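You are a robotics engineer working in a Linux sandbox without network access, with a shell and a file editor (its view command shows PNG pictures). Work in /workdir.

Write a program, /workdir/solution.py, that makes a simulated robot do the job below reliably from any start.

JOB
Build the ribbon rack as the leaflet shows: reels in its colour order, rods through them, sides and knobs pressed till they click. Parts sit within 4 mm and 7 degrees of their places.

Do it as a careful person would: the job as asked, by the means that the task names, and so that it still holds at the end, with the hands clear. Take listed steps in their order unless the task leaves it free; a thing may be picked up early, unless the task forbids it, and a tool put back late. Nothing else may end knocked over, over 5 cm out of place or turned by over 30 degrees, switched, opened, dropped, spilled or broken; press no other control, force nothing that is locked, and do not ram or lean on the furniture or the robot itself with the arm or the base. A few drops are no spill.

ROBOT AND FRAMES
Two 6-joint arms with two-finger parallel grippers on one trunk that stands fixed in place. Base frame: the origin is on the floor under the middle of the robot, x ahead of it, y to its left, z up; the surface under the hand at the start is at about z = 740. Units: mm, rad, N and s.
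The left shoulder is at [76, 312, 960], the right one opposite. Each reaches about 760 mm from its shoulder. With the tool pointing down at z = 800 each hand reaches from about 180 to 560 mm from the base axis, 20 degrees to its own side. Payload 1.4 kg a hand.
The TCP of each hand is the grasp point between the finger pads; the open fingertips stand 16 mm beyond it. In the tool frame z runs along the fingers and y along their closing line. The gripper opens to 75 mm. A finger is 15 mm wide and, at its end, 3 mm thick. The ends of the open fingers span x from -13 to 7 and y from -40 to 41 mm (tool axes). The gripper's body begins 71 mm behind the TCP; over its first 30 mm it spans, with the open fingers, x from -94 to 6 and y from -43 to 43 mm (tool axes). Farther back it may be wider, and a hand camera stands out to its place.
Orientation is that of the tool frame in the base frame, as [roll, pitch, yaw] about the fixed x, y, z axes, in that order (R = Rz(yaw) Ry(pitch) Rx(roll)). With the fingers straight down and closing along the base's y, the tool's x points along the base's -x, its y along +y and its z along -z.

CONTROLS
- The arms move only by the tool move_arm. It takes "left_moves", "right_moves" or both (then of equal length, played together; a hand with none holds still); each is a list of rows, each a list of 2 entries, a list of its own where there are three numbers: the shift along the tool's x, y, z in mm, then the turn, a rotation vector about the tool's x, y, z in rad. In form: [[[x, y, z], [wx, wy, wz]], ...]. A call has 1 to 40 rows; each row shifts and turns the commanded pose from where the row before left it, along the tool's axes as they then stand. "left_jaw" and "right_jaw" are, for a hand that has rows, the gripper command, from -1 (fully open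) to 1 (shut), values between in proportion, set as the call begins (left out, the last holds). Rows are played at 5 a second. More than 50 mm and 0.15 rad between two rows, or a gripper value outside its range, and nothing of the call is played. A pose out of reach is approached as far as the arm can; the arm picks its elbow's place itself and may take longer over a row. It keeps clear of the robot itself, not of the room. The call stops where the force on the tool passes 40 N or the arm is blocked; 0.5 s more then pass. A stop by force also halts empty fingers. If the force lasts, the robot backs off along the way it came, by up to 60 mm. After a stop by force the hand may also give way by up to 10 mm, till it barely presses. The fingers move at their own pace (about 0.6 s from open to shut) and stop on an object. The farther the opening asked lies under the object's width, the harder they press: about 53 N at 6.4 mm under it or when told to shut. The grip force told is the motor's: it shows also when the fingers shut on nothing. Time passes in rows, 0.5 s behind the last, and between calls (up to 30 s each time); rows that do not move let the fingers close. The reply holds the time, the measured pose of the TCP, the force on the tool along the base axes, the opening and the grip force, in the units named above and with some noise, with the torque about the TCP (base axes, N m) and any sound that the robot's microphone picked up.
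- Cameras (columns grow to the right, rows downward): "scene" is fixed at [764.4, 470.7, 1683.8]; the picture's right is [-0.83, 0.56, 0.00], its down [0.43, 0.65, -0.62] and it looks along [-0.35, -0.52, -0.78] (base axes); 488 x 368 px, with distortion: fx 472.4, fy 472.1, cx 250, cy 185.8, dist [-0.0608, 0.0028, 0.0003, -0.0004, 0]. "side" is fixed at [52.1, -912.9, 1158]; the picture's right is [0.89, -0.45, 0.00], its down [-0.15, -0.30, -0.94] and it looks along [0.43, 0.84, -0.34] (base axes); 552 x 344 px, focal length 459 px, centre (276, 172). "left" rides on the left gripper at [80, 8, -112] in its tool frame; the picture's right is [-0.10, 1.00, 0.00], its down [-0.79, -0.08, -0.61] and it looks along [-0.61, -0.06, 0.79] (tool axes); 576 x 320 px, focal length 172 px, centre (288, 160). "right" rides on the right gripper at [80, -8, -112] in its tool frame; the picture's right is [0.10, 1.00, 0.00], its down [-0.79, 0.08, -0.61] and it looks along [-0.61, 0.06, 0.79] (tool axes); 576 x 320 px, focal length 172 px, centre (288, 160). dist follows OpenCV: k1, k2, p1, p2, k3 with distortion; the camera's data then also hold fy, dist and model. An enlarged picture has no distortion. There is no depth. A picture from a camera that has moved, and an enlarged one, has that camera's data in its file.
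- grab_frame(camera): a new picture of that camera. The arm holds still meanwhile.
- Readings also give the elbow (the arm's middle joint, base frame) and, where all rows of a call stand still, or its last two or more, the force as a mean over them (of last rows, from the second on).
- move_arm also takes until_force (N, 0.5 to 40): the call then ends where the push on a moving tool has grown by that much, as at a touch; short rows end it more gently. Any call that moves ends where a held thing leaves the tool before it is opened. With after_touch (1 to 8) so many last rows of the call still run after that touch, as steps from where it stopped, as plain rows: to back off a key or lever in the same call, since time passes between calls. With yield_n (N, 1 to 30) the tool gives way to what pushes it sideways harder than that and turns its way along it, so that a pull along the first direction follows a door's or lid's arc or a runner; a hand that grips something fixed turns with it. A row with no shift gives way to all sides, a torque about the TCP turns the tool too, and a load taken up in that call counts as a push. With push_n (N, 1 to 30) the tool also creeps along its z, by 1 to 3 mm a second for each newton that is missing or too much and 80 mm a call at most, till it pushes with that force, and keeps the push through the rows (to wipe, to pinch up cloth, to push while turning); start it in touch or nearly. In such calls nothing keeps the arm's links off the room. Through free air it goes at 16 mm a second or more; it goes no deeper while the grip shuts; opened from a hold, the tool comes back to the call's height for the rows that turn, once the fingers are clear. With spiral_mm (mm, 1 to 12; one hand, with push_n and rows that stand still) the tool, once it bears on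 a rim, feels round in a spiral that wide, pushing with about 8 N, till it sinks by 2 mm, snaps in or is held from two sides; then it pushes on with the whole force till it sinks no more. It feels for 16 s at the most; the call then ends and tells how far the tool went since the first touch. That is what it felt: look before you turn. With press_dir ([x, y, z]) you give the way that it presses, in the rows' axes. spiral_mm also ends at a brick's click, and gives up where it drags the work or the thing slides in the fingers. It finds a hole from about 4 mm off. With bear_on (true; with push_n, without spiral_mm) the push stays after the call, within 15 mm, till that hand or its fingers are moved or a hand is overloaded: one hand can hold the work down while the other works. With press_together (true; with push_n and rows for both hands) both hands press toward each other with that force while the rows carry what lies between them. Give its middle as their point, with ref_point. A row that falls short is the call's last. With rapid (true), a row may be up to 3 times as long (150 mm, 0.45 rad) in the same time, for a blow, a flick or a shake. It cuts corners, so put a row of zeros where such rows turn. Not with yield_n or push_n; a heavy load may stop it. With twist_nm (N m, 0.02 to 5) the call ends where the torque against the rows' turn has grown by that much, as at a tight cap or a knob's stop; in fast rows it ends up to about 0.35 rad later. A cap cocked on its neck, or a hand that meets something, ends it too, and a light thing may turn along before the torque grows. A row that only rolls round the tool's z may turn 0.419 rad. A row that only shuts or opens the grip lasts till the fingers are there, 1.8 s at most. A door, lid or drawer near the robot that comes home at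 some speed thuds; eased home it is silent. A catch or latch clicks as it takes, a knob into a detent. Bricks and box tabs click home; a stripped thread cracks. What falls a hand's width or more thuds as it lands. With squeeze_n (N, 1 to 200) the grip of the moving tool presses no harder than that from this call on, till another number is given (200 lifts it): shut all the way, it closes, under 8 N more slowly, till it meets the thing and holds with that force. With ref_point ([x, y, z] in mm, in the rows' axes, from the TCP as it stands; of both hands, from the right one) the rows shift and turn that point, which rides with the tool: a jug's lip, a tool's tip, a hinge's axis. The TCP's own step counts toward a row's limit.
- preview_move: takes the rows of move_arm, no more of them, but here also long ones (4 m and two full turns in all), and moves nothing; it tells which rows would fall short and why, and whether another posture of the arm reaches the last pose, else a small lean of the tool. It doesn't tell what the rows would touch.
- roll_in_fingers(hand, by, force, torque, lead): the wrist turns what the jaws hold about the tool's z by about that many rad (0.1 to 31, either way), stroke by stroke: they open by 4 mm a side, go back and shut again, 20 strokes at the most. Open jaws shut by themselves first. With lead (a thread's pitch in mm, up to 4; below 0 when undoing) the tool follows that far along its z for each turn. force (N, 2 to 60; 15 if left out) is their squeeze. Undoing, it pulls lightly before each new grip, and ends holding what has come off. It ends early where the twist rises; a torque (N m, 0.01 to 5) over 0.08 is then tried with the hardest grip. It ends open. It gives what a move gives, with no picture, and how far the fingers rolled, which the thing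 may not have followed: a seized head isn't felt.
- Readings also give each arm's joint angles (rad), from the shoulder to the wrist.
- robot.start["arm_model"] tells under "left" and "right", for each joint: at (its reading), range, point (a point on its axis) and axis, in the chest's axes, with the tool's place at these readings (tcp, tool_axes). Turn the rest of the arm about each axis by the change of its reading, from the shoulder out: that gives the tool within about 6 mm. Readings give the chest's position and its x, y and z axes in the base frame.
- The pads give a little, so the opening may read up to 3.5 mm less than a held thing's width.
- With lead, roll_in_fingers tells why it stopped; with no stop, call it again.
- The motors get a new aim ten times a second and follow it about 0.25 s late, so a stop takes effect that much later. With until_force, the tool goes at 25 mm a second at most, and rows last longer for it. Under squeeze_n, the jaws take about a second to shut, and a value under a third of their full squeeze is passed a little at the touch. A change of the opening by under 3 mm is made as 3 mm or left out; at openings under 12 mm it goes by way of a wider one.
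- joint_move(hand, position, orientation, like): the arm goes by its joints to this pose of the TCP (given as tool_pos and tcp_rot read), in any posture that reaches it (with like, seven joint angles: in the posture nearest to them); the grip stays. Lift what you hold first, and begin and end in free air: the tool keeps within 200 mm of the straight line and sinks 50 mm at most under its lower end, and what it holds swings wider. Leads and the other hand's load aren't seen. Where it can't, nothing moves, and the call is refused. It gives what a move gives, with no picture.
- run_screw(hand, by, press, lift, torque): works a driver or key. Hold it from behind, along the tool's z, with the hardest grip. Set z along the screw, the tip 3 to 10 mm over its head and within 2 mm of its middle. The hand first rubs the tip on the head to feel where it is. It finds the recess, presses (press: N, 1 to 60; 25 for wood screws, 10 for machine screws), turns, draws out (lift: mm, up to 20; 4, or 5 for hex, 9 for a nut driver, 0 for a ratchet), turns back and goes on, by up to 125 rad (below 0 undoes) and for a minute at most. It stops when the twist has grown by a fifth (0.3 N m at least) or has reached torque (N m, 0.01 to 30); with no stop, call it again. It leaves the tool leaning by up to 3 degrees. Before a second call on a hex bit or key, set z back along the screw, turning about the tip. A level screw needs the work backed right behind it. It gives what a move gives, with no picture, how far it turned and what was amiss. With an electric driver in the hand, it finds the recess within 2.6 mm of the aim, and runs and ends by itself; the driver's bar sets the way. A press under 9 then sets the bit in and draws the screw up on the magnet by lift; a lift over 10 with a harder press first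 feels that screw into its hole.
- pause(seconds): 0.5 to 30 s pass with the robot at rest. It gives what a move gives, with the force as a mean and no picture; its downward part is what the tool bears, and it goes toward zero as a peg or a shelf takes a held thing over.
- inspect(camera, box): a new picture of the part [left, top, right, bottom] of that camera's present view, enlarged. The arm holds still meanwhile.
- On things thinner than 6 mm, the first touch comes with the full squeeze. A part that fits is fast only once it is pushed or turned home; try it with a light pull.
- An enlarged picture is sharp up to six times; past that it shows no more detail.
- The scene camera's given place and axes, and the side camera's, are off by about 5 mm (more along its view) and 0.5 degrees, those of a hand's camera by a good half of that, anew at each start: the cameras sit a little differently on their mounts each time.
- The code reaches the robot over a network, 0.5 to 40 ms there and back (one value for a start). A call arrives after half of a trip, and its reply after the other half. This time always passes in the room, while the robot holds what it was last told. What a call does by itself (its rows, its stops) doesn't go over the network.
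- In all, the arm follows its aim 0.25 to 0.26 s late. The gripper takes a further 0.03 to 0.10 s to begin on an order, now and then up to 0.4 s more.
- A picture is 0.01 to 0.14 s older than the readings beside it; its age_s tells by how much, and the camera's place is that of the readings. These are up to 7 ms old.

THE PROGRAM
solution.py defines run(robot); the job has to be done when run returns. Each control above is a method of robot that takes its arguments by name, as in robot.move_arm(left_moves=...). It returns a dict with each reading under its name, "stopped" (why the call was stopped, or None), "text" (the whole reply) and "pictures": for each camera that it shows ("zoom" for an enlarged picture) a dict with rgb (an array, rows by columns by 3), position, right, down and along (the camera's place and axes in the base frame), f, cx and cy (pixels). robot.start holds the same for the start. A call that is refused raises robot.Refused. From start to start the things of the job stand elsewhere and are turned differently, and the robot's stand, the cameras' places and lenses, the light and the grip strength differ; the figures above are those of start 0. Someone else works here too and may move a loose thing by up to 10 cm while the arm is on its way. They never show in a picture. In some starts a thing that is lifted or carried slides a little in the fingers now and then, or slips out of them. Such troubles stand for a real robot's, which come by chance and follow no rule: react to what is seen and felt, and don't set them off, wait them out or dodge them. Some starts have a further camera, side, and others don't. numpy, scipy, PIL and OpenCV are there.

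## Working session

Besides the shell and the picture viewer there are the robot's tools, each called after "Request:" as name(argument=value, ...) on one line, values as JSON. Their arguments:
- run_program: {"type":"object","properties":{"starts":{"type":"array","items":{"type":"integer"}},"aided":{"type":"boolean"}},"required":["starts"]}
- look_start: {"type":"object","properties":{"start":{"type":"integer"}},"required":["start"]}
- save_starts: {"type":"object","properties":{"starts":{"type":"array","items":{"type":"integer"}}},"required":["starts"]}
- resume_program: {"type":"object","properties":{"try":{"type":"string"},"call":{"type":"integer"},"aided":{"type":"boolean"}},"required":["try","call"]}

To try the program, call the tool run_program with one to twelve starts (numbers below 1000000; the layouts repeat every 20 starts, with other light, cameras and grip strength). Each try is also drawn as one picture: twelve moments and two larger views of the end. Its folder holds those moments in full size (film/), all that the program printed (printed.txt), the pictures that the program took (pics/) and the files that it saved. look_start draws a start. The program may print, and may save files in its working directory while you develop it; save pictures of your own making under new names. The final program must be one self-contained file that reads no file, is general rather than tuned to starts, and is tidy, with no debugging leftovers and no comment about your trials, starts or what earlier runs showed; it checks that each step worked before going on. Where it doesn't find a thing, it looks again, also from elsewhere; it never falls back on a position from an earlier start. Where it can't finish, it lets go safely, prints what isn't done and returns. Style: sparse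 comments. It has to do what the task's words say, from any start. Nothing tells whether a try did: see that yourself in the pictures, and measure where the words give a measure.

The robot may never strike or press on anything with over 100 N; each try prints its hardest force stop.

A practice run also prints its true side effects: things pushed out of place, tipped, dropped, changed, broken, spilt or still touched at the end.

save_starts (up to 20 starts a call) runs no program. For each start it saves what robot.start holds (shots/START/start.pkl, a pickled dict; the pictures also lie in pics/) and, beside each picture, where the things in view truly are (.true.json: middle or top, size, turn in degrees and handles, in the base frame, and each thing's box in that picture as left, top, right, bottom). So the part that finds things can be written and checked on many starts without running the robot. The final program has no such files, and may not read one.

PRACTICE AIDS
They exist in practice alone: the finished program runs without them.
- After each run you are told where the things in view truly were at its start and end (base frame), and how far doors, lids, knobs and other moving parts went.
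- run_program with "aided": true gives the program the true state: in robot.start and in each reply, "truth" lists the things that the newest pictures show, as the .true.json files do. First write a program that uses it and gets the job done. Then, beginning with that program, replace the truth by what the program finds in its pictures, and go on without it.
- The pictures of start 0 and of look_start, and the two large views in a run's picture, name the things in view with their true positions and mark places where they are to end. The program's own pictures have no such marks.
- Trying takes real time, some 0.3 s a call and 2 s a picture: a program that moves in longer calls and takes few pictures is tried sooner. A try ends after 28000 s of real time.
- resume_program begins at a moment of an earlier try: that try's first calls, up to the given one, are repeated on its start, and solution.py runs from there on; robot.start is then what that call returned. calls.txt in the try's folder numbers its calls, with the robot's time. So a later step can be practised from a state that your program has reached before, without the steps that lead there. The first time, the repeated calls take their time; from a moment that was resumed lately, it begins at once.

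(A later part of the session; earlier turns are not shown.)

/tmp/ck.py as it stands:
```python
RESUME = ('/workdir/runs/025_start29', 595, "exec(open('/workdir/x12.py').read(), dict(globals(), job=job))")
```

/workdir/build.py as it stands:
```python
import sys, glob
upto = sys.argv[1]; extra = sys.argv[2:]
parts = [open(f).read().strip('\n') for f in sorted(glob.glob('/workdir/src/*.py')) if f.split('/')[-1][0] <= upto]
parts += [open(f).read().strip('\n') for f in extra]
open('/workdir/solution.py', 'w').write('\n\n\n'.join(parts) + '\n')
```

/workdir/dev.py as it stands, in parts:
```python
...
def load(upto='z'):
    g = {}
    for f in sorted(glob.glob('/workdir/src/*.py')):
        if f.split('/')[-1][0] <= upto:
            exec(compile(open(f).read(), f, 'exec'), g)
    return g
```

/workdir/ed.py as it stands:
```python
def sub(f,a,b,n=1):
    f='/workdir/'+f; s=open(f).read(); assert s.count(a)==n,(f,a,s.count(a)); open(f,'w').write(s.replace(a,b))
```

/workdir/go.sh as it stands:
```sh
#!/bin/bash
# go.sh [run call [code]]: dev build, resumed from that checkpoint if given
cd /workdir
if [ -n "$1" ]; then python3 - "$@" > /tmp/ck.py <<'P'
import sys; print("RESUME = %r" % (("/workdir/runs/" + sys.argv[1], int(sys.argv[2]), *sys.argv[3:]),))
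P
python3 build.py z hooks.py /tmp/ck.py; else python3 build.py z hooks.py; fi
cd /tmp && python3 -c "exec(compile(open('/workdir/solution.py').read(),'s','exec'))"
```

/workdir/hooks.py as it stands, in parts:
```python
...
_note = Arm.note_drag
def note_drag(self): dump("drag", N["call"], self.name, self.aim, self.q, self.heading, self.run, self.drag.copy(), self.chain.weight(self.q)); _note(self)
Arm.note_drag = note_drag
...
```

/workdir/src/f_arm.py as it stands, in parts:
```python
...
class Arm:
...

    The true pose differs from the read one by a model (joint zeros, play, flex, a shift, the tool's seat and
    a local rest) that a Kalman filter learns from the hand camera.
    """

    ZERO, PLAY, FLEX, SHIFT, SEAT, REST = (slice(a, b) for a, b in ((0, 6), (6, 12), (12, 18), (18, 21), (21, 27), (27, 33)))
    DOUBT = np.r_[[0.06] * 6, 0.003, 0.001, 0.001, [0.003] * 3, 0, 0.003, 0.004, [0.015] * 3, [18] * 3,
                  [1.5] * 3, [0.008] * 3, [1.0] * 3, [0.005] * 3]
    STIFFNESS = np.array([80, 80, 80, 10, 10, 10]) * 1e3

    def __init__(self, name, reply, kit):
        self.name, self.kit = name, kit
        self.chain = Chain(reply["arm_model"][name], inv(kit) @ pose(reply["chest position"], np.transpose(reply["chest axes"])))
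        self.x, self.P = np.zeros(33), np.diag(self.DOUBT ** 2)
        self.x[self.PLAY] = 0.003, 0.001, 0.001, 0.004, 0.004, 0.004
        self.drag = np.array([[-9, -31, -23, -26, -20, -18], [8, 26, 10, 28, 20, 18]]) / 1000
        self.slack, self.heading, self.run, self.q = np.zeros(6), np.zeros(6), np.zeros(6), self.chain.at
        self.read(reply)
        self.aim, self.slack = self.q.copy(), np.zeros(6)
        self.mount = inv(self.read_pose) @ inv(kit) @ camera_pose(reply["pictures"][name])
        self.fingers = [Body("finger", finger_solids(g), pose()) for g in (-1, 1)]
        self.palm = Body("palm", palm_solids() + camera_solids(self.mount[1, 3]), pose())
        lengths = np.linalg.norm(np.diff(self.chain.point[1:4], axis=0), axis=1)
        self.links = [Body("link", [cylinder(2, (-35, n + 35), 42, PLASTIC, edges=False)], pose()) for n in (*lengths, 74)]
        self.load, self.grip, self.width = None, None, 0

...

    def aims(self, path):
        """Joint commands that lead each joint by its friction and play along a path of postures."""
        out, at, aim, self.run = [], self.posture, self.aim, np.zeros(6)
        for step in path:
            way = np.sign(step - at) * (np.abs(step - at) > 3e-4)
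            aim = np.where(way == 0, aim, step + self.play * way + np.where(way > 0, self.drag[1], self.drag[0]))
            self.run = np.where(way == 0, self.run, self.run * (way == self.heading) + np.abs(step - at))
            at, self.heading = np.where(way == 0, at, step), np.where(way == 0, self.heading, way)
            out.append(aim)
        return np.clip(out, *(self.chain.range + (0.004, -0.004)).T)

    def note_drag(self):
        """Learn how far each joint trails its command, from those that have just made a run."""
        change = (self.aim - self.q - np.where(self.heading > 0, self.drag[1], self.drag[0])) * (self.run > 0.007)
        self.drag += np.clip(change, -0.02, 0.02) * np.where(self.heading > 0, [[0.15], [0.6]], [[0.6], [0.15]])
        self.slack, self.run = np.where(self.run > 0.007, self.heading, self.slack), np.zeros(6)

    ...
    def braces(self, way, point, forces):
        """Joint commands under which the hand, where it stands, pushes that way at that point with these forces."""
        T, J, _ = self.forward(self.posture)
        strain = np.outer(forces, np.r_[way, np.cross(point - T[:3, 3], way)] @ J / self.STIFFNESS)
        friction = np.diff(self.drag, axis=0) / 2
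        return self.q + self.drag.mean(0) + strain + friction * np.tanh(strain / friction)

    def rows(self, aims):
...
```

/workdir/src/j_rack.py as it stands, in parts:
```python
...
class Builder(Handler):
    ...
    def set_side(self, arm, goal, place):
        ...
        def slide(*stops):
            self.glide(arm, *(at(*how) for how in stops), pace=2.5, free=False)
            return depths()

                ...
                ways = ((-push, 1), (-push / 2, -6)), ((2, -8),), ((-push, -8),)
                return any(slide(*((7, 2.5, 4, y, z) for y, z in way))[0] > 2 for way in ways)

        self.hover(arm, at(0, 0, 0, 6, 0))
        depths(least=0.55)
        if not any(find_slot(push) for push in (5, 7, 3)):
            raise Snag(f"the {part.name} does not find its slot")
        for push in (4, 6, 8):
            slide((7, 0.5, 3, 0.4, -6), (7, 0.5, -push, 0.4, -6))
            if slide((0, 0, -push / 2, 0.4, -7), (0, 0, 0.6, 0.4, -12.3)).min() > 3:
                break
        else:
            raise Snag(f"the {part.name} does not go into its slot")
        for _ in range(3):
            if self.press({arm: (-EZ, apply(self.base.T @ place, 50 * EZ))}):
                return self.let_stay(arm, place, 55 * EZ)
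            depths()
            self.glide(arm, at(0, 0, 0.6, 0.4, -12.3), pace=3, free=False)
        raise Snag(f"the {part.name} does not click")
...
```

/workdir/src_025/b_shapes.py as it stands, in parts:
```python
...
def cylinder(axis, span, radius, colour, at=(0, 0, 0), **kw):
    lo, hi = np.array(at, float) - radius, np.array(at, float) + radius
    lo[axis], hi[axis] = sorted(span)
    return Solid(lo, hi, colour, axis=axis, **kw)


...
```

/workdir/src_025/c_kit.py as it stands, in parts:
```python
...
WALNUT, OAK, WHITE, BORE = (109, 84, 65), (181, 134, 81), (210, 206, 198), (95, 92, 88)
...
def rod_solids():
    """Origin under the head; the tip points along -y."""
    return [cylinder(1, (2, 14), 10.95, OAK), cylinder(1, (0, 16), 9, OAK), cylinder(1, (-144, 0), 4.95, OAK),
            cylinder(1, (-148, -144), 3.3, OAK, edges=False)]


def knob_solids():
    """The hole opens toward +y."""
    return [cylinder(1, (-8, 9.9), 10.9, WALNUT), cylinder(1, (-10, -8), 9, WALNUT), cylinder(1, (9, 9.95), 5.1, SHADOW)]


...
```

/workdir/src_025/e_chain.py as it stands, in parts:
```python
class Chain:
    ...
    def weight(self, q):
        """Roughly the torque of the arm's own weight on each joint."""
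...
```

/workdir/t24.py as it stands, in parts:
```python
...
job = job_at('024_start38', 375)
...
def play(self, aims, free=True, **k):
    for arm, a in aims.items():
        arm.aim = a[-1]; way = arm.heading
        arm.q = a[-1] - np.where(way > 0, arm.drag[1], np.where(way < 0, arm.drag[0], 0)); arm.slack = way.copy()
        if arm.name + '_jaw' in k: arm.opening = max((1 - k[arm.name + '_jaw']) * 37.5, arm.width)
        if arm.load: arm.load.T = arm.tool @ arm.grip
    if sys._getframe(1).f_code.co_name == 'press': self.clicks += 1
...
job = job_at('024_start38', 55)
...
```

```bash
cd /workdir && cat src/d_vision.py src/d_vision2.py src/d_vision3.py src/d_vision4.py; cat x19.py; cat rl.py
```

```text
HUE = np.array([[0.4, 0.4, 0.4], [1.5, 0, -1.5], [-1, 2, -1]], np.float32).T


class Eye:
    """A camera pose (x right, y down, z along) that several pictures may share."""

    def __init__(self, T):
        self.T = T


class View:
    def __init__(self, picture, eye):
        self.eye, self.f = eye, float(picture["f"])
        self.centre = np.array([picture["cx"], picture["cy"]], float) - 0.5
        rgb = np.ascontiguousarray(picture["rgb"][..., :3])
        if picture.get("dist") is not None:
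            K = np.array([[self.f, 0, self.centre[0]], [0, picture.get("fy", self.f), self.centre[1]], [0, 0, 1]])
            flat = K.copy()
            flat[1, 1] = self.f
            rgb = cv2.undistort(rgb, K, np.array(picture["dist"], float), None, flat)
        self.rgb = rgb
        self.size = np.array(rgb.shape[1::-1])
        self.tone = cv2.GaussianBlur(tone(rgb), (0, 0), 0.7)

    def project(self, X):
        C = apply(inv(self.eye.T), X)
        return self.centre + self.f * C[..., :2] / np.maximum(C[..., 2:], 1.0), C[..., 2]

    def rays(self, uv):
        d = (np.asarray(uv, float) - self.centre) / self.f
        return np.concatenate([d, np.ones(d.shape[:-1] + (1,))], -1) @ self.eye.T[:3, :3].T

    def inside(self, uv, margin=0):
        return ((uv >= margin) & (uv <= self.size - 1 - margin)).all(-1)


def tone(rgb):
    return np.log(np.asarray(rgb, np.float32) + 25)


def camera_pose(picture):
    R = np.column_stack([picture[k] for k in ("right", "down", "along")])
    return pose(picture["position"], Rotation.from_matrix(R).as_matrix())


def cast(bodies, origin, rays):
    """First hit of each ray: its depth, the solid's running number and its shaded colour."""
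    depth, which = np.full(len(rays), np.inf), np.full(len(rays), -1)
    colour = np.zeros((len(rays), 3))
    length = np.linalg.norm(rays, axis=1)
    k = -1
    for body in bodies:
        R = body.T[:3, :3]
        o, d = (origin - body.at) @ R, rays @ R
        mids = np.array([s.mid for s in body.solids]) - o
        reach = np.array([s.reach for s in body.solids])
        slack = (mids ** 2).sum(1) - reach ** 2
        near = (mids @ d.T >= np.sqrt(np.maximum(slack, 0))[:, None] * length) | (slack < 0)[:, None]
        for s, mask in zip(body.solids, near):
            k += 1
            i = np.flatnonzero(mask)
            if not len(i):
                continue
            slope = d[i] @ s.normals.T + 1e-12
            t = (s.offsets - s.normals @ o) / slope
            entering = np.where(slope < 0, t, -np.inf)
            face = entering.argmax(1)
            enter = entering[np.arange(len(i)), face]
            hit = (enter < np.where(slope > 0, t, np.inf).min(1)) & (enter > 0) & (enter < depth[i])
            i, up = i[hit], s.normals[face[hit]] @ R[2]
            depth[i], which[i] = enter[hit], k
            colour[i] = s.colour * (0.68 + 0.32 * up[:, None])
    return depth, which, colour


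class Edges:
    """Visible points of the model's edges in one view, with the change of colour expected across each.

    An edge is `faint` where like colours meet, so that only the light tells which side is the brighter.
    """

    def __init__(self, view, bodies, wanted, spacing=7.0, grid=True):
        self.view, self.bodies = view, bodies
        eye = view.eye.T[:3, 3]
        parts, k = [], -1
        for b, body in enumerate(bodies):
            local = apply(inv(body.T), eye)
            for s in body.solids:
                k += 1
                if body not in wanted or not s.edges:
                    continue
                uv, z = view.project(apply(body.T, s.mid))
                if z < -s.reach or (z > 2 * s.reach and not view.inside(uv, -2.5 * view.f * s.reach / z)):
                    continue
                P, D = s.outline(local, max(1.0, spacing * max(norm(local - s.mid), 80) / view.f))
                parts.append((P, D, np.full(len(P), b), np.full(len(P), k), np.zeros(len(P), bool)))
            if body.name == "mat" and body in wanted and grid:
                P, D = grid_marks()
                first = k + 1 - len(body.solids)
                parts.append((P, D, np.full(len(P), b), np.full(len(P), first), np.ones(len(P), bool)))
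        parts.append((np.zeros((0, 3)), np.zeros((0, 3)), np.zeros(0, int), np.zeros(0, int), np.zeros(0, bool)))
        self.P, self.D, self.body, self.solid, self.ridge = (np.concatenate(c) for c in zip(*parts))
        X, D = self.world()
        self.uv, z = view.project(X)
        t = view.project(X + 0.1 * D)[0] - self.uv
        self.tangent = unit(t)
        self.normal = self.tangent[:, ::-1] * [1, -1]
        self.z = z
        across = np.abs((unit(X - eye) * np.cross(D, EZ)).sum(1))
        fine = view.f / np.maximum(z, 1) * np.sqrt(np.maximum(1 - across ** 2, 0)) > 0.75
        slant = np.linalg.norm(t, axis=1) * 10 * z / view.f
        sparse = slant > np.where(self.ridge, 0.25, 0.05 + 0.2 * (np.arange(len(z)) * 0.618 % 1))
        self.keep((z > 20) & view.inside(self.uv, 4) & sparse & (fine | ~self.ridge))
        wide = np.where(self.ridge, 3.0, 1.1)[:, None] * self.normal
        n = len(self.uv)
        depth, which, colour = cast(bodies, eye, view.rays(np.vstack([self.uv - wide, self.uv + wide])))
        own = (which.reshape(2, n) == self.solid)
        clear = ((depth.reshape(2, n) > self.z - 2.0 - 6 * self.z / view.f) | (own & ~own.all(0))).all(0)
        change = tone(colour[n:]) - tone(colour[:n])
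        self.change = np.where(self.ridge[:, None], 0.1, change)
        self.faint = ~self.ridge & (np.linalg.norm(change, axis=1) < 0.22)
        self.change[self.faint] = 0.25
        inner = self.faint & (np.abs(np.diff(np.minimum(depth, 1e5).reshape(2, n), axis=0)[0]) < 4 + 12 * self.z / view.f)
        outline = own.any(0) & clear & (which.reshape(2, n) >= 0).all(0)
        self.keep(np.where(self.ridge, own.all(0), outline & ~(inner | self.faint & own.all(0))))

    def keep(self, mask):
        for name, value in list(vars(self).items()):
            if isinstance(value, np.ndarray):
                setattr(self, name, value[mask])

    def world(self):
        T = np.array([b.T for b in self.bodies])[self.body]
        return np.einsum("nij,nj->ni", T[:, :3, :3], self.P) + T[:, :3, 3], np.einsum("nij,nj->ni", T[:, :3, :3], self.D)

    def search(self, reach):
        """How well the picture answers at each whole offset along the normals, and the best three spots."""
        n = len(self.uv)
        self.answer = np.zeros((n, 2 * reach + 3))
        self.spots, self.strength = np.zeros((n, 3)), np.zeros((n, 3))
        if not n:
            return
        offsets = np.arange(-reach - 3, reach + 4)
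        line = self.uv[:, None] + offsets[:, None] * self.normal[:, None]
        profile = np.zeros((n, len(offsets), 3))
        for along in (-2.0, -0.7, 0.7, 2.0):
            at = (line + along * self.tangent[:, None]).astype(np.float32)
            profile += cv2.remap(self.view.tone, at[..., 0], at[..., 1], cv2.INTER_LINEAR, borderMode=cv2.BORDER_REPLICATE) / 4
        step = profile[:, 3:-1] - profile[:, 1:-3]
        crest = np.minimum(profile[:, 2:-2] - profile[:, :-4], profile[:, 2:-2] - profile[:, 4:]).mean(2)
        bend = (profile[:, 2:-2] - (profile[:, :-4] + profile[:, 4:]) / 2).mean(2)
        size = np.linalg.norm(self.change, axis=1)[:, None]
        fit = np.einsum("nkc,nc->nk", step, self.change) / size
        fit[self.faint] = np.abs(fit[self.faint])
        alike = np.clip((fit / (np.linalg.norm(step, axis=2) + 1e-6) - 0.45) / 0.35, 0, 1)
        ridge = self.ridge[:, None]
        raw = np.where(ridge, bend, fit)
        self.answer = np.where(ridge, np.clip(crest / 0.035, 0, 1) * (crest < 0.3),
                               np.clip(fit / (0.1 + 0.22 * size), 0, 1) * alike)
        a, b, c = raw[:, :-2], raw[:, 1:-1], raw[:, 2:]
        peak = np.where((b > a) & (b >= c) & (self.answer[:, 1:-1] > 0.3), self.answer[:, 1:-1] + 0.3 * np.tanh(b), 0)
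        best = np.argsort(-peak, axis=1)[:, :3]
        fine = np.arange(-reach, reach + 1) + 0.5 * (a - c) / np.minimum(a - 2 * b + c, -1e-9) * (peak > 0)
        self.spots = np.take_along_axis(fine, best, 1)
        self.strength = np.minimum(np.take_along_axis(peak, best, 1), 1)

    def residuals(self, scale):
        """Distance to the likeliest spot, its weight, and its slope with respect to a shift of the point."""
        X = self.world()[0]
        uv, z = self.view.project(X)
        miss = self.spots - ((uv - self.uv) * self.normal).sum(1)[:, None]
        weight = self.strength / (1 + (miss / scale) ** 2) ** 2
        pick = weight.argmax(1)[:, None]
        flat = (uv - self.view.centre) / self.view.f
        slope = np.column_stack([self.normal, -(self.normal * flat).sum(1)]) * (self.view.f / z)[:, None]
        return X, np.take_along_axis(miss, pick, 1)[:, 0], np.take_along_axis(weight, pick, 1)[:, 0], slope @ self.view.eye.T[:3, :3].T


def grid_marks():
    xs, ys = (np.arange(lo + GRID, hi, GRID) for lo, hi in (MAT_X, MAT_Y))
    a = [(x, y + k * GRID, 0) for x in xs for y in ys[:-1] for k in (0.3, 0.7)]
    b = [(x + k * GRID, y, 0) for x in xs[:-1] for y in ys for k in (0.3, 0.7)]
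    return np.array(a + b), np.array([EY] * len(a) + [EX] * len(b))
def spread(shift, turn, about=(0, 0, 0)):
    """Information matrix of a nudge that is known to `shift` mm and `turn` rad at the offset `about`."""
    A = lever(about)
    return A.T @ np.diag(1 / np.r_[np.broadcast_to(shift, 3), np.broadcast_to(turn, 3)] ** 2) @ A


def in_axes(T, information):
    """An information matrix that is given in the axes of T, in the outer axes."""
    axes = np.kron(np.eye(2), T[:3, :3])
    return axes @ information @ axes.T


def fit(views, bodies, wanted, free, stages, riding=()):
    """Move the eyes and bodies in `free` (thing -> information matrix) till the edges lie on the pictures' edges.

    Bodies in `riding` (body -> eye or body) are carried along with that one. Returns the edges and the covariances.
    """
    things, riding = list(free), dict(riding)
    slot = {t: slice(6 * i, 6 * i + 6) for i, t in enumerate(things)}
    moved = np.zeros(6 * len(things))
    prior = np.zeros((len(moved), len(moved)))
    for t in things:
        prior[slot[t], slot[t]] = free[t]
    for reach, scales in stages:
        sets = [Edges(v, bodies, wanted) for v in views]
        for E in sets:
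            E.search(reach)
        for scale in np.repeat(scales, 2):
            H, g = prior.copy(), -prior @ moved
            for E in sets:
                X, miss, weight, slope = E.residuals(scale)
                A = np.zeros((len(X), len(moved)))

                def pull(thing, rows, sign):
                    if thing in slot:
                        A[rows, slot[thing]] += sign * np.hstack([slope[rows], np.cross(X[rows] - thing.T[:3, 3], slope[rows])])

                pull(E.view.eye, slice(None), -1)
                for b in np.unique(E.body):
                    pull(bodies[b], E.body == b, 1)
                    pull(riding.get(bodies[b]), E.body == b, 1)
                weight = weight / (1.5 * scale) ** 2
                H, g = H + (A.T * weight) @ A, g + (A.T * weight) @ miss
            step = np.linalg.solve(H, g)
            moved += step
            for t in sorted(things, key=lambda t: isinstance(t, Eye)):
                before, t.T = t.T, nudged(t.T, step[slot[t]])
                for body, eye in riding.items():
                    if eye is t:
                        body.T = t.T @ inv(before) @ body.T
    C = np.linalg.inv(H)
    return sets, {t: C[slot[t], slot[t]] for t in things}


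def agreement(sets, bodies=None, unseen=0.0):
    """The share of expected edge points that the pictures confirm; it tends to `unseen` where there are few."""
    hits = total = 0
    for E in sets:
        rows = ~E.faint & np.isin(E.body, [i for i, b in enumerate(E.bodies) if bodies is None or b in bodies])
        if rows.any():
            hits, total = hits + (E.residuals(1.5)[2][rows] > 0.3).sum(), total + rows.sum()
    return (hits + 6 * unseen) / (total + 6)


def scan(E, moves, blur=1.6, most=500):
    """Score of each rigid move (4 x 4, in the kit's frame) of the edge points."""
    rows = np.flatnonzero(~E.ridge & ~E.faint)
    if not len(rows):
        return np.zeros(len(moves))
    rows = rows[np.linspace(0, len(rows) - 1, min(most, len(rows))).astype(int)]
    soft = cv2.GaussianBlur(E.view.tone, (0, 0), blur)
    slopes = np.stack(np.gradient(soft, axis=(1, 0)), -1).reshape(-1, 6) * 2.5 * blur
    size = np.linalg.norm(E.change[rows], axis=1)
    expect = (unit(E.change[rows])[:, :, None] * E.normal[rows][:, None]).reshape(-1, 6).astype(np.float32)
    X = np.c_[E.world()[0][rows], np.ones(len(rows))]
    scores = []
    for chunk in np.array_split(inv(E.view.eye.T) @ moves, len(moves) // 400 + 1):
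        C = X @ chunk[:, :3].transpose(0, 2, 1)
        uv = np.rint(E.view.centre + E.view.f * C[..., :2] / np.maximum(C[..., 2:], 1)).astype(int)
        seen = E.view.inside(uv)
        got = slopes[(uv[..., 1] * E.view.size[0] + uv[..., 0]) * seen]
        along = (got * expect).sum(-1)
        alike = np.clip(along / (np.linalg.norm(got, axis=-1) + 0.03), 0, 1)
        scores.append((np.clip(along / (0.1 + 0.3 * size), 0, 1) * alike ** 2 * seen).mean(1))
    return np.concatenate(scores)


def turns_about(point, vectors):
    return pose(point, rot(vectors)) @ pose(-point)


def peaks(scores, places, apart, count):
    chosen = []
    for i in np.argsort(-scores)[:2000]:
        if all(norm(places[i] - places[j]) > apart for j in chosen):
            chosen.append(i)
            if len(chosen) == count:
                break
    return chosen


WIDE = ((12, (7, 5, 3.5)), (6, (2.5, 1.7)), (4, (1.3, 1.0)))
NARROW = WIDE[1:]
def locate(view, bodies, wanted, doubt, riding=()):
    """Find the eye when it may be turned by `doubt` rad from where it is thought to be."""
    eye, start = view.eye, view.eye.T
    held = {body: inv(start) @ body.T for body in riding}
    step = max(2.4 / view.f, doubt / 12)
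    steps = np.arange(-doubt, doubt + 1e-6, step)
    turns = lattice(steps, steps, np.linspace(-0.7, 0.7, 2 * int(doubt / 0.04) + 3) * doubt) @ start[:3, :3].T
    moves = turns_about(start[:3, 3], turns)
    scores = scan(Edges(view, bodies, wanted, grid=False), moves, max(1.6, 0.6 * step * view.f))
    found = []
    for i in peaks(scores, turns, 3 * step, 3):
        eye.T = inv(moves[i]) @ start
        for body, T in held.items():
            body.T = eye.T @ T
        sets, _ = fit([view], bodies, wanted, {eye: spread(15, 0.1)}, WIDE, dict.fromkeys(riding, eye))
        found.append((agreement(sets), eye.T))
        if found[-1][0] > 0.55:
            break
    score, eye.T = max(found, key=lambda f: f[0])
    for body, T in held.items():
        body.T = eye.T @ T
    return score


def find_kit(picture, bodies, height, cell=8, half=480):
    """The kit's pose in the base frame, the camera's in the kit's, and how well the picture bears them out."""
    camera = camera_pose(picture)
    view = View(picture, Eye(camera))
    xs, ys = np.arange(-half, 900 + half, cell), np.arange(-600 - half, 600 + half, cell)
    uv, depth = view.project(lattice(xs, ys, [height + 10]).reshape(len(xs), len(ys), 3))
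    uv = np.where(depth[..., None] > 100, uv, -1e3).astype(np.float32)
    plan = cv2.remap(cv2.GaussianBlur(view.tone, (0, 0), 1.2), uv[..., 0], uv[..., 1], cv2.INTER_LINEAR,
                     borderValue=view.tone.mean((0, 1)).tolist())
    span = np.arange(-half, half + 1, cell)
    spots = lattice(span, span, [0])
    drawn = tone(cast(bodies, 5000 * EZ, spots - 5000 * EZ)[2]).reshape(len(span), len(span), 3)
    within = (np.abs(spots[:, :2] - (np.mean(MAT_X), 0)) < (np.ptp(MAT_X) / 2 + 25, MAT_Y[1] + 25)).all(1)
    within = within.reshape(len(span), -1).astype(np.float32)
    plan, drawn = plan @ HUE, cv2.GaussianBlur(drawn, (0, 0), 0.8) @ HUE
    guesses = []
    for yaw in range(0, 360, 4):
        M = cv2.getRotationMatrix2D((half / cell, half / cell), yaw, 1)
        mask = cv2.warpAffine(within, M, within.shape)[..., None]
        turned = cv2.warpAffine(drawn, M, within.shape)
        match = cv2.matchTemplate(plan, (turned - (turned * mask).sum((0, 1)) / mask.sum()) * mask, cv2.TM_CCORR)
        i, j = np.unravel_index(match.argmax(), match.shape)
        guesses.append((match.max(), pose((xs[i] + half, ys[j] + half, height)) @ turn(EZ, yaw)))
    found = []
    for _, guess in sorted(guesses, key=lambda g: -g[0])[:2]:
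        view.eye.T = inv(guess) @ camera
        found.append((locate(view, bodies, bodies, 0.025), view.eye.T))
    score, eye = max(found, key=lambda f: f[0])
    kit = camera @ inv(eye)
    return pose(kit[:3, 3], swing(kit[:3, 2], EZ) @ kit[:3, :3]), eye, score
FACES = np.concatenate([turn(EX, [0, 90, 180, 270]), turn(EY, [90, 270])])


def ground(X):
    on_mat = (X[..., 0] > MAT_X[0]) & (X[..., 0] < MAT_X[1]) & (np.abs(X[..., 1]) < MAT_Y[1])
    return np.where(on_mat, 0.0, -10.0)


class Clues:
    """For each colour, how much better it explains the pixels of a view than the known bodies do, from -1 to 1."""

    def __init__(self, view, bodies, colours, step=2):
        self.view, self.step = view, step
        seen = view.tone[::step, ::step]
        pixels = lattice(range(seen.shape[0]), range(seen.shape[1]))[:, ::-1] * step
        depth, which, drawn = cast(bodies, view.eye.T[:3, 3], view.rays(pixels))
        self.depth, which, drawn = (a.reshape(seen.shape[:2] + a.shape[1:]) for a in (depth, which, tone(drawn)))
        bare = which == 0 if (which == 0).mean() > 0.05 else which <= 1
        light = np.median((seen - drawn)[bare], 0) if bare.any() else 0

        def unlike(expected, darker):
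            d = (seen - expected) @ HUE
            d[..., 0] -= np.clip(d[..., 0], -darker, 0.15)
            return np.linalg.norm(d, axis=-1)

        known = np.min([unlike(np.roll(d, shift, (0, 1)) + light, 0.2) for d in (drawn, cv2.blur(drawn, (3, 3)))
                        for shift in lattice((-1, 0, 1), (-1, 0, 1))], 0)
        self.maps = np.array([np.clip((np.minimum(known, 0.6) - unlike(tone(c) + light, 0.45)) / 0.3, -1, 1) for c in colours])

    def blurred(self, pixels):
        other = copy.copy(self)
        other.maps = np.array([cv2.GaussianBlur(m, (0, 0), pixels / self.step) for m in self.maps])
        return other

    def at(self, X, colour):
        """The clue at each point; none where that is out of sight."""
        uv, z = self.view.project(X)
        shown = self.view.inside(uv, self.step) & (z > 30)
        u, v = np.moveaxis(np.rint(uv / self.step).astype(int) * shown[..., None], -1, 0)
        return self.maps[colour, v, u] * (shown & (z < self.depth[v, u] + 12))


def likely_spots(views, others, part, count):
    """Where on the table the views show the part's colour unexplained."""
    colour = part.solids[2 if part.kind == "reel" else 0].colour
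    spots = lattice(range(MAT_X[0] - 70, MAT_X[1] + 130, 7), range(-620, 621, 7), range(2, 110, 14))
    scores = -spots[:, 2] / 400 - np.linalg.norm(spots - part.centre, axis=1) / 1500
    for view in views:
        size = view.f / norm(view.eye.T[:3, 3])
        clue = Clues(view, others, [colour], 1).blurred(4 * size).at(spots, 0)
        scores = scores + np.maximum(clue, 0.4 * clue)
    return spots[peaks(scores, spots, 20 + part.reach / 2, count)]


def likely_poses(views, others, part, spot, count):
    """Poses near the spot in which the part covers the most of what looks like it, found by random search."""
    points, normals, colours = part.surface()
    colours, shade = np.unique(colours, axis=0, return_inverse=True)
    clues = [Clues(view, others, colours) for view in views]
    best = (pose(spot) @ turn(EZ, np.arange(0, 360, 60))[:, None] @ FACES).reshape(-1, 4, 4)
    for scale in 0.8 ** np.arange(13):
        steps = RANDOM.normal(size=(len(best), 100, 6)) * RANDOM.uniform(0, scale, (len(best), 100, 1))
        shifts = steps[..., :3] * (8 + 0.6 * points.max(0)) @ best[:, :3, :3].swapaxes(-1, -2)
        trials = nudged(best[:, None], np.concatenate([shifts, steps[..., 3:] * (0.25, 0.25, 0.45)], -1))
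        R = trials[..., :3, :3].swapaxes(-1, -2)
        X = points @ R + trials[..., None, :3, 3]
        air = X[..., 2].min(-1) - ground(trials[..., :3, 3])
        trials[..., 2, 3] -= np.minimum(air, 0)
        X[..., 2] -= np.minimum(air, 0)[..., None]
        scores = -0.0004 * np.clip(air, 0, 40)
        for clue in clues:
            eye = clue.view.eye.T[:3, 3]
            facing = np.maximum(normals @ R @ unit(eye - spot), 0)
            blur = (0.8 + 7 * scale) * clue.view.f / norm(eye - spot)
            scores = scores + (facing * clue.blurred(blur).at(X, shade.ravel())).mean(-1)
        best = trials[np.arange(len(best)), scores.argmax(1)]
    shapes = np.concatenate([best[:, :3, 3], 25 * best[:, :3, 1], 25 * np.abs(best[:, :3, 2]) * (part.kind in ("side", "rail"))], 1)
    return best[peaks(scores.max(1), shapes, 8, count)] @ pose(-part.middle)


def refit(views, bodies, part, starts, information, riders=()):
    """Fit the part's edges from each of these poses, leave it in the best, and tell how well the views bear that out."""
    found = []
    for T in starts:
        move([part, *riders], T @ inv(part.T))
        sets, _ = fit(views, bodies, [part, *riders], {part: information}, WIDE, dict.fromkeys(riders, part))
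        found.append((agreement(sets), part.T))
    score, T = max(found, key=lambda f: f[0])
    move([part, *riders], T @ inv(part.T))
    return score


def move(bodies, T):
    for body in bodies:
        body.T = T @ body.T
import pickle, numpy as np
np.set_printoptions(suppress=True, linewidth=200, precision=1)
D = pickle.load(open('/tmp/drag.pkl', 'rb'))
C0 = np.array([[-9, -9, -14, -20, -19, -14], [8, 8, 7, 20, 19, 14.0]]); S = np.array([[0, -2.7, -1.6, 0, -7, 0], [0, 1.9, 1.4, 0, -7, 0]]); LD = np.array([0, -4, -3.7, 2, 2, 0])
def sim(slow, fast, cross, clip, keep, old=False):
    out = [[] for j in range(6)]
    for k in D:
        c = C0.copy(); f = np.zeros((2, 6)); last = None
        for call, aim, q, heading, run, drag, g, load in D[k]:
            if last is not None: f *= np.exp(-np.abs(q - last).sum() / keep)
            last = q
            pred = drag * 1000 if old else c + f + S * g + LD * bool(load and 'side' in load)
            up = heading > 0; e = (1000 * (aim - q) - np.where(up, pred[1], pred[0]))
            for j in range(6):
                if run[j] > 0.007 and run[j] < 0.4: out[j].append(abs(e[j]))
            e = np.clip(e, -clip, clip) * (run > 0.007)
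            c += slow * e * np.where(up, [[0], [1]], [[1], [0]]); f += fast * e * np.where(up, [[cross], [1]], [[1], [cross]])
    return np.array([np.mean(np.minimum(o, 20)) for o in out]), np.array([np.percentile(o, 90) for o in out])
print('old', *sim(0, 0, 0, 0, 1, True))
for a in ((0, 0, 0, 0, 1), (0.15, 0, 0, 8, 1), (0.4, 0, 0, 8, 1), (0.1, 0.3, 0, 10, 1), (0.1, 0.5, 0, 10, 1), (0.1, 0.5, 0.4, 10, 1), (0.1, 0.5, 0.4, 10, 0.4), (0.1, 0.5, 0.4, 20, 0.4), (0.1, 0.3, 0.6, 15, 0.4), (0.1, 0.4, 0.4, 15, 0.2), (0.15, 0.3, 0.4, 10, 0.4), (0.1, 0.4, 0.4, 10, 3)): print(a, *sim(*a))
from devlib import *
import json
np.set_printoptions(suppress=True, linewidth=200, precision=1, floatmode="fixed")
def pic(path):
    d = json.load(open(path + '.json')); d['rgb'] = cv2.imread(path + '.png')[..., ::-1]; return d
def listing(run):
    return sorted(f[:-5] for f in glob.glob('/workdir/runs/%s/pics/*.json' % run))
class Fake:
    class Refused(Exception): pass
    def __init__(self, start): self.start = start
def job_at(run, call):
    run = '/workdir/runs/' + run
    state = pickle.load(open("%s/ck_%d.pkl" % (run, call), "rb")); robot = Fake(pickle.load(open(run + "/ck_start.pkl", "rb")))
    job = Job(robot); job.scene.T = state["scene"]
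    for n, T in state["parts"].items(): job.parts[n].T = T
    for a, s in zip(job.arms, state["arms"]): vars(a).update(s, load=s["load"] and job.parts[s["load"]])
    for k, v in state["lists"].items(): setattr(job, k, type(getattr(job, k))(job.parts[n] for n in v))
    return job
def records(run):
    out = []
    with open('/workdir/runs/%s/dump.pkl' % run, 'rb') as f:
        while True:
            try: out.append(pickle.load(f))
            except Exception: return out
def restore(job, state):
    job.scene.T = state["scene"]
    for n, T in state["parts"].items(): job.parts[n].T = T
    for a, s in zip(job.arms, state["arms"]): vars(a).update(copy.deepcopy(s), load=s["load"] and job.parts[s["load"]])
    for k, v in state["lists"].items(): setattr(job, k, type(getattr(job, k))(job.parts[n] for n in v))
class Replay:
    """job = Replay(run).at(call, name): the state before that look; pictures come from the record."""
    class Refused(Exception): pass
    def __init__(self, run):
        self.run, self.recs = run, records(run); self.start = pickle.load(open('/workdir/runs/%s/ck_start.pkl' % run, 'rb'))
        self.calls = {r[1]: r for r in self.recs if r[0] == 'call'}; self.states = [r for r in self.recs if r[0] == 'state']
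        self.files = {}
        for f in listing(run):
            d = json.load(open(f + '.json')); self.files[self.key(d)] = f
        self.job = Job(self); self.kit0 = self.states[0][5]['kit']
    def key(self, d): return tuple(np.round([*d['position'], d['f'], d['cx'], d['cy'], d.get('age_s', 0)], 2))
    def at(self, call, name):
        r = [r for r in self.states if r[2] == name and r[1] <= call][-1]; restore(self.job, r[5]); self.n = r[1]
        self.args = [self.job.arms[x[1] == 'right'] if isinstance(x, tuple) and x[0] == 'arm' else self.job.parts[x[1]] if isinstance(x, tuple) and x[0] == 'part' else {self.job.parts[k]: v for k, v in x.items()} if isinstance(x, dict) else x for x in r[3]]; self.kw = r[4]
        return self.job
    def next(self, camera, **kw):
        while True:
            self.n += 1; r = self.calls[self.n]
            if r[2] not in ('inspect', 'grab_frame'): raise StopIteration('no picture at %d' % self.n)
            if r[3]['camera'] == camera: break
        p = list(r[4]['pictures'].values())[0]; p = dict(p, rgb=cv2.imread(self.files[self.key(p)] + '.png')[..., ::-1])
        return dict(r[4], pictures={camera: p, 'zoom': p})
    grab_frame = inspect = next
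    def truth(self, call, name):
        return [(np.array(t['centre']) - self.kit0, t.get('yaw'), t.get('tilt')) for t in self.calls[call][4].get('truth') or [] if t['name'] == name]
```

```bash
cd /workdir && python3 x19.py; cat ed.py
```

```text
old [2.  4.4 4.7 5.  2.6 3.4] [ 4.4  9.6 10.3 10.9  5.3  6.9]
(0, 0, 0, 0, 1) [2.3 3.6 5.2 5.6 2.9 3.6] [ 4.7  7.7 12.1 11.9  5.9  7.4]
(0.15, 0, 0, 8, 1) [2.  3.1 4.6 4.8 2.4 3.1] [4.1 6.5 9.8 9.9 5.2 6.6]
(0.4, 0, 0, 8, 1) [2.  3.  4.6 4.8 2.4 3.2] [ 4.1  6.6  9.8 10.3  5.2  6.7]
(0.1, 0.3, 0, 10, 1) [1.9 3.  4.5 4.7 2.4 3.1] [4.  6.3 9.7 9.8 5.1 6.7]
(0.1, 0.5, 0, 10, 1) [1.9 3.  4.6 4.7 2.4 3.1] [ 3.9  6.4  9.7 10.   5.1  6.6]
(0.1, 0.5, 0.4, 10, 1) [1.8 3.  4.5 4.7 2.4 3.1] [3.8 6.3 9.6 9.9 5.1 6.5]
(0.1, 0.5, 0.4, 10, 0.4) [1.8 3.  4.5 4.7 2.4 3.1] [3.9 6.2 9.6 9.8 5.1 6.6]
(0.1, 0.5, 0.4, 20, 0.4) [1.8 3.  4.6 4.7 2.4 3.1] [3.9 6.2 9.6 9.7 5.1 6.6]
(0.1, 0.3, 0.6, 15, 0.4) [1.9 3.  4.5 4.7 2.4 3.1] [3.9 6.4 9.5 9.6 5.1 6.5]
(0.1, 0.4, 0.4, 15, 0.2) [1.9 3.  4.5 4.7 2.4 3.1] [3.9 6.3 9.8 9.8 5.1 6.6]
(0.15, 0.3, 0.4, 10, 0.4) [1.9 3.  4.5 4.7 2.4 3.1] [3.9 6.3 9.7 9.6 5.1 6.4]
(0.1, 0.4, 0.4, 10, 3) [1.8 3.  4.5 4.7 2.4 3.1] [3.9 6.3 9.6 9.7 5.1 6.4]
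def sub(f,a,b,n=1):
    f='/workdir/'+f; s=open(f).read(); assert s.count(a)==n,(f,a,s.count(a)); open(f,'w').write(s.replace(a,b))
```

```bash
cd /workdir && python3 - <<'P'
from ed import sub
sub('src/c_kit.py', 'cylinder(1, (2, 14), 10.95, OAK), cylinder(1, (0, 16), 9, OAK)', 'cylinder(1, (1.5, 14.5), 11.1, OAK), cylinder(1, (0, 16), 9.3, OAK)')
sub('src/c_kit.py', 'cylinder(1, (-8, 9.9), 10.9, WALNUT), cylinder(1, (-10, -8), 9, WALNUT)', 'cylinder(1, (-8.3, 9.9), 11, WALNUT), cylinder(1, (-10, -8.3), 9.2, WALNUT)')
sub('src/j_rack.py', '''            slide((7, 0.5, 3, 0.4, -6), (7, 0.5, -push, 0.4, -6))
            if slide((0, 0, -push / 2, 0.4, -7), (0, 0, 0.6, 0.4, -12.3)).min() > 3:
''', '''            if slide((7, 0.5, 3, 0.4, -6), (7, 0.5, -push, 0.4, -6), (0, 0, -push, 0.4, -7), (0, 0, 0.6, 0.4, -12.3)).min() > 3:
''')
sub('src/f_arm.py', '''    STIFFNESS = np.array([80, 80, 80, 10, 10, 10]) * 1e3
''', '''    STIFFNESS = np.array([80, 80, 80, 10, 10, 10]) * 1e3
    DRAG_BY_WEIGHT = np.array([[0, -2.7, -1.6, 0, -7, 0], [0, 1.9, 1.4, 0, -7, 0]]) / 1000
    DRAG_BY_SIDE = np.array([0, -4, -3.7, 2, 2, 0]) / 1000
''')
sub('src/f_arm.py', '''        self.drag = np.array([[-9, -31, -23, -26, -20, -18], [8, 26, 10, 28, 20, 18]]) / 1000
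''', '''        self.friction = np.array([[-9, -9, -14, -20, -19, -14], [8, 8, 7, 20, 19, 14]]) / 1000
''')
sub('src/f_arm.py', '''    def aims(self, path):
        """Joint commands that lead each joint by its friction and play along a path of postures."""
        out, at, aim, self.run = [], self.posture, self.aim, np.zeros(6)
        for step in path:
            way = np.sign(step - at) * (np.abs(step - at) > 3e-4)
            aim = np.where(way == 0, aim, step + self.play * way + np.where(way > 0, self.drag[1], self.drag[0]))
''', '''    def drag(self, q):
        """How far each joint trails its command at these angles, going down and going up."""
        laden = bool(self.load) and self.load.kind == "side"
        return self.friction + self.DRAG_BY_WEIGHT * self.chain.weight(q)[..., None, :] + self.DRAG_BY_SIDE * laden

    def aims(self, path):
        """Joint commands that lead each joint by its friction and play along a path of postures."""
        out, at, aim, self.run = [], self.posture, self.aim, np.zeros(6)
        for step, (down, up) in zip(path, self.drag(np.array(path))):
            way = np.sign(step - at) * (np.abs(step - at) > 3e-4)
            aim = np.where(way == 0, aim, step + self.play * way + np.where(way > 0, up, down))
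''')
sub('src/f_arm.py', '''        change = (self.aim - self.q - np.where(self.heading > 0, self.drag[1], self.drag[0])) * (self.run > 0.007)
        self.drag += np.clip(change, -0.02, 0.02) * np.where(self.heading > 0, [[0.15], [0.6]], [[0.6], [0.15]])
''', '''        down, up = self.drag(self.q)
        change = (self.aim - self.q - np.where(self.heading > 0, up, down)) * (self.run > 0.007)
        self.friction += np.clip(change, -0.01, 0.01) * np.where(self.heading > 0, [[0.1], [0.4]], [[0.4], [0.1]])
''')
sub('src/f_arm.py', '''        friction = np.diff(self.drag, axis=0) / 2
        return self.q + self.drag.mean(0) + strain + friction * np.tanh(strain / friction)
''', '''        down, up = self.drag(self.q)
        friction = np.maximum(up - down, 0.004) / 2
        return self.q + (down + up) / 2 + strain + friction * np.tanh(strain / friction)
''')
sub('hooks.py', 'self.drag.copy(), self.chain', 'self.drag(self.q), self.chain')
sub('hooks.py', '''vars(a).update(s, load=s["load"] and job.parts[s["load"]])''', '''vars(a).update({k: v for k, v in s.items() if k != "drag"}, load=s["load"] and job.parts[s["load"]])''')
sub('rl.py', '''vars(a).update(s, load''', '''vars(a).update({k: v for k, v in s.items() if k != "drag"}, load''')
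sub('rl.py', '''vars(a).update(copy.deepcopy(s), load''', '''vars(a).update(copy.deepcopy({k: v for k, v in s.items() if k != "drag"}), load''')
sub('t24.py', 'arm.q = a[-1] - np.where(way > 0, arm.drag[1], np.where(way < 0, arm.drag[0], 0))', 'dr = arm.drag(a[-1]); arm.q = a[-1] - np.where(way > 0, dr[1], np.where(way < 0, dr[0], 0))')
P
cp -r src src_029; time python3 t24.py
```

```text
left rod True 1
right rod True 11
right knob True 12
left knob True 21
rail True 22
pink reel True 26
purple reel True 28
blue reel True 31
teal reel True 33
red reel True 36
orange reel True 38
yellow reel True 40
green reel True 44
left side True 44
right side True 45
shed [ 17.9 220.0  12.6] 53
shed [-26.0 329.9  35.6] 55
shed [ -70.1 -330.0   16.8] 56
real	0m57.950s
user	0m58.024s
sys	0m0.108s
```

```bash
cd /workdir && ./go.sh
```

```text
(no output)
```

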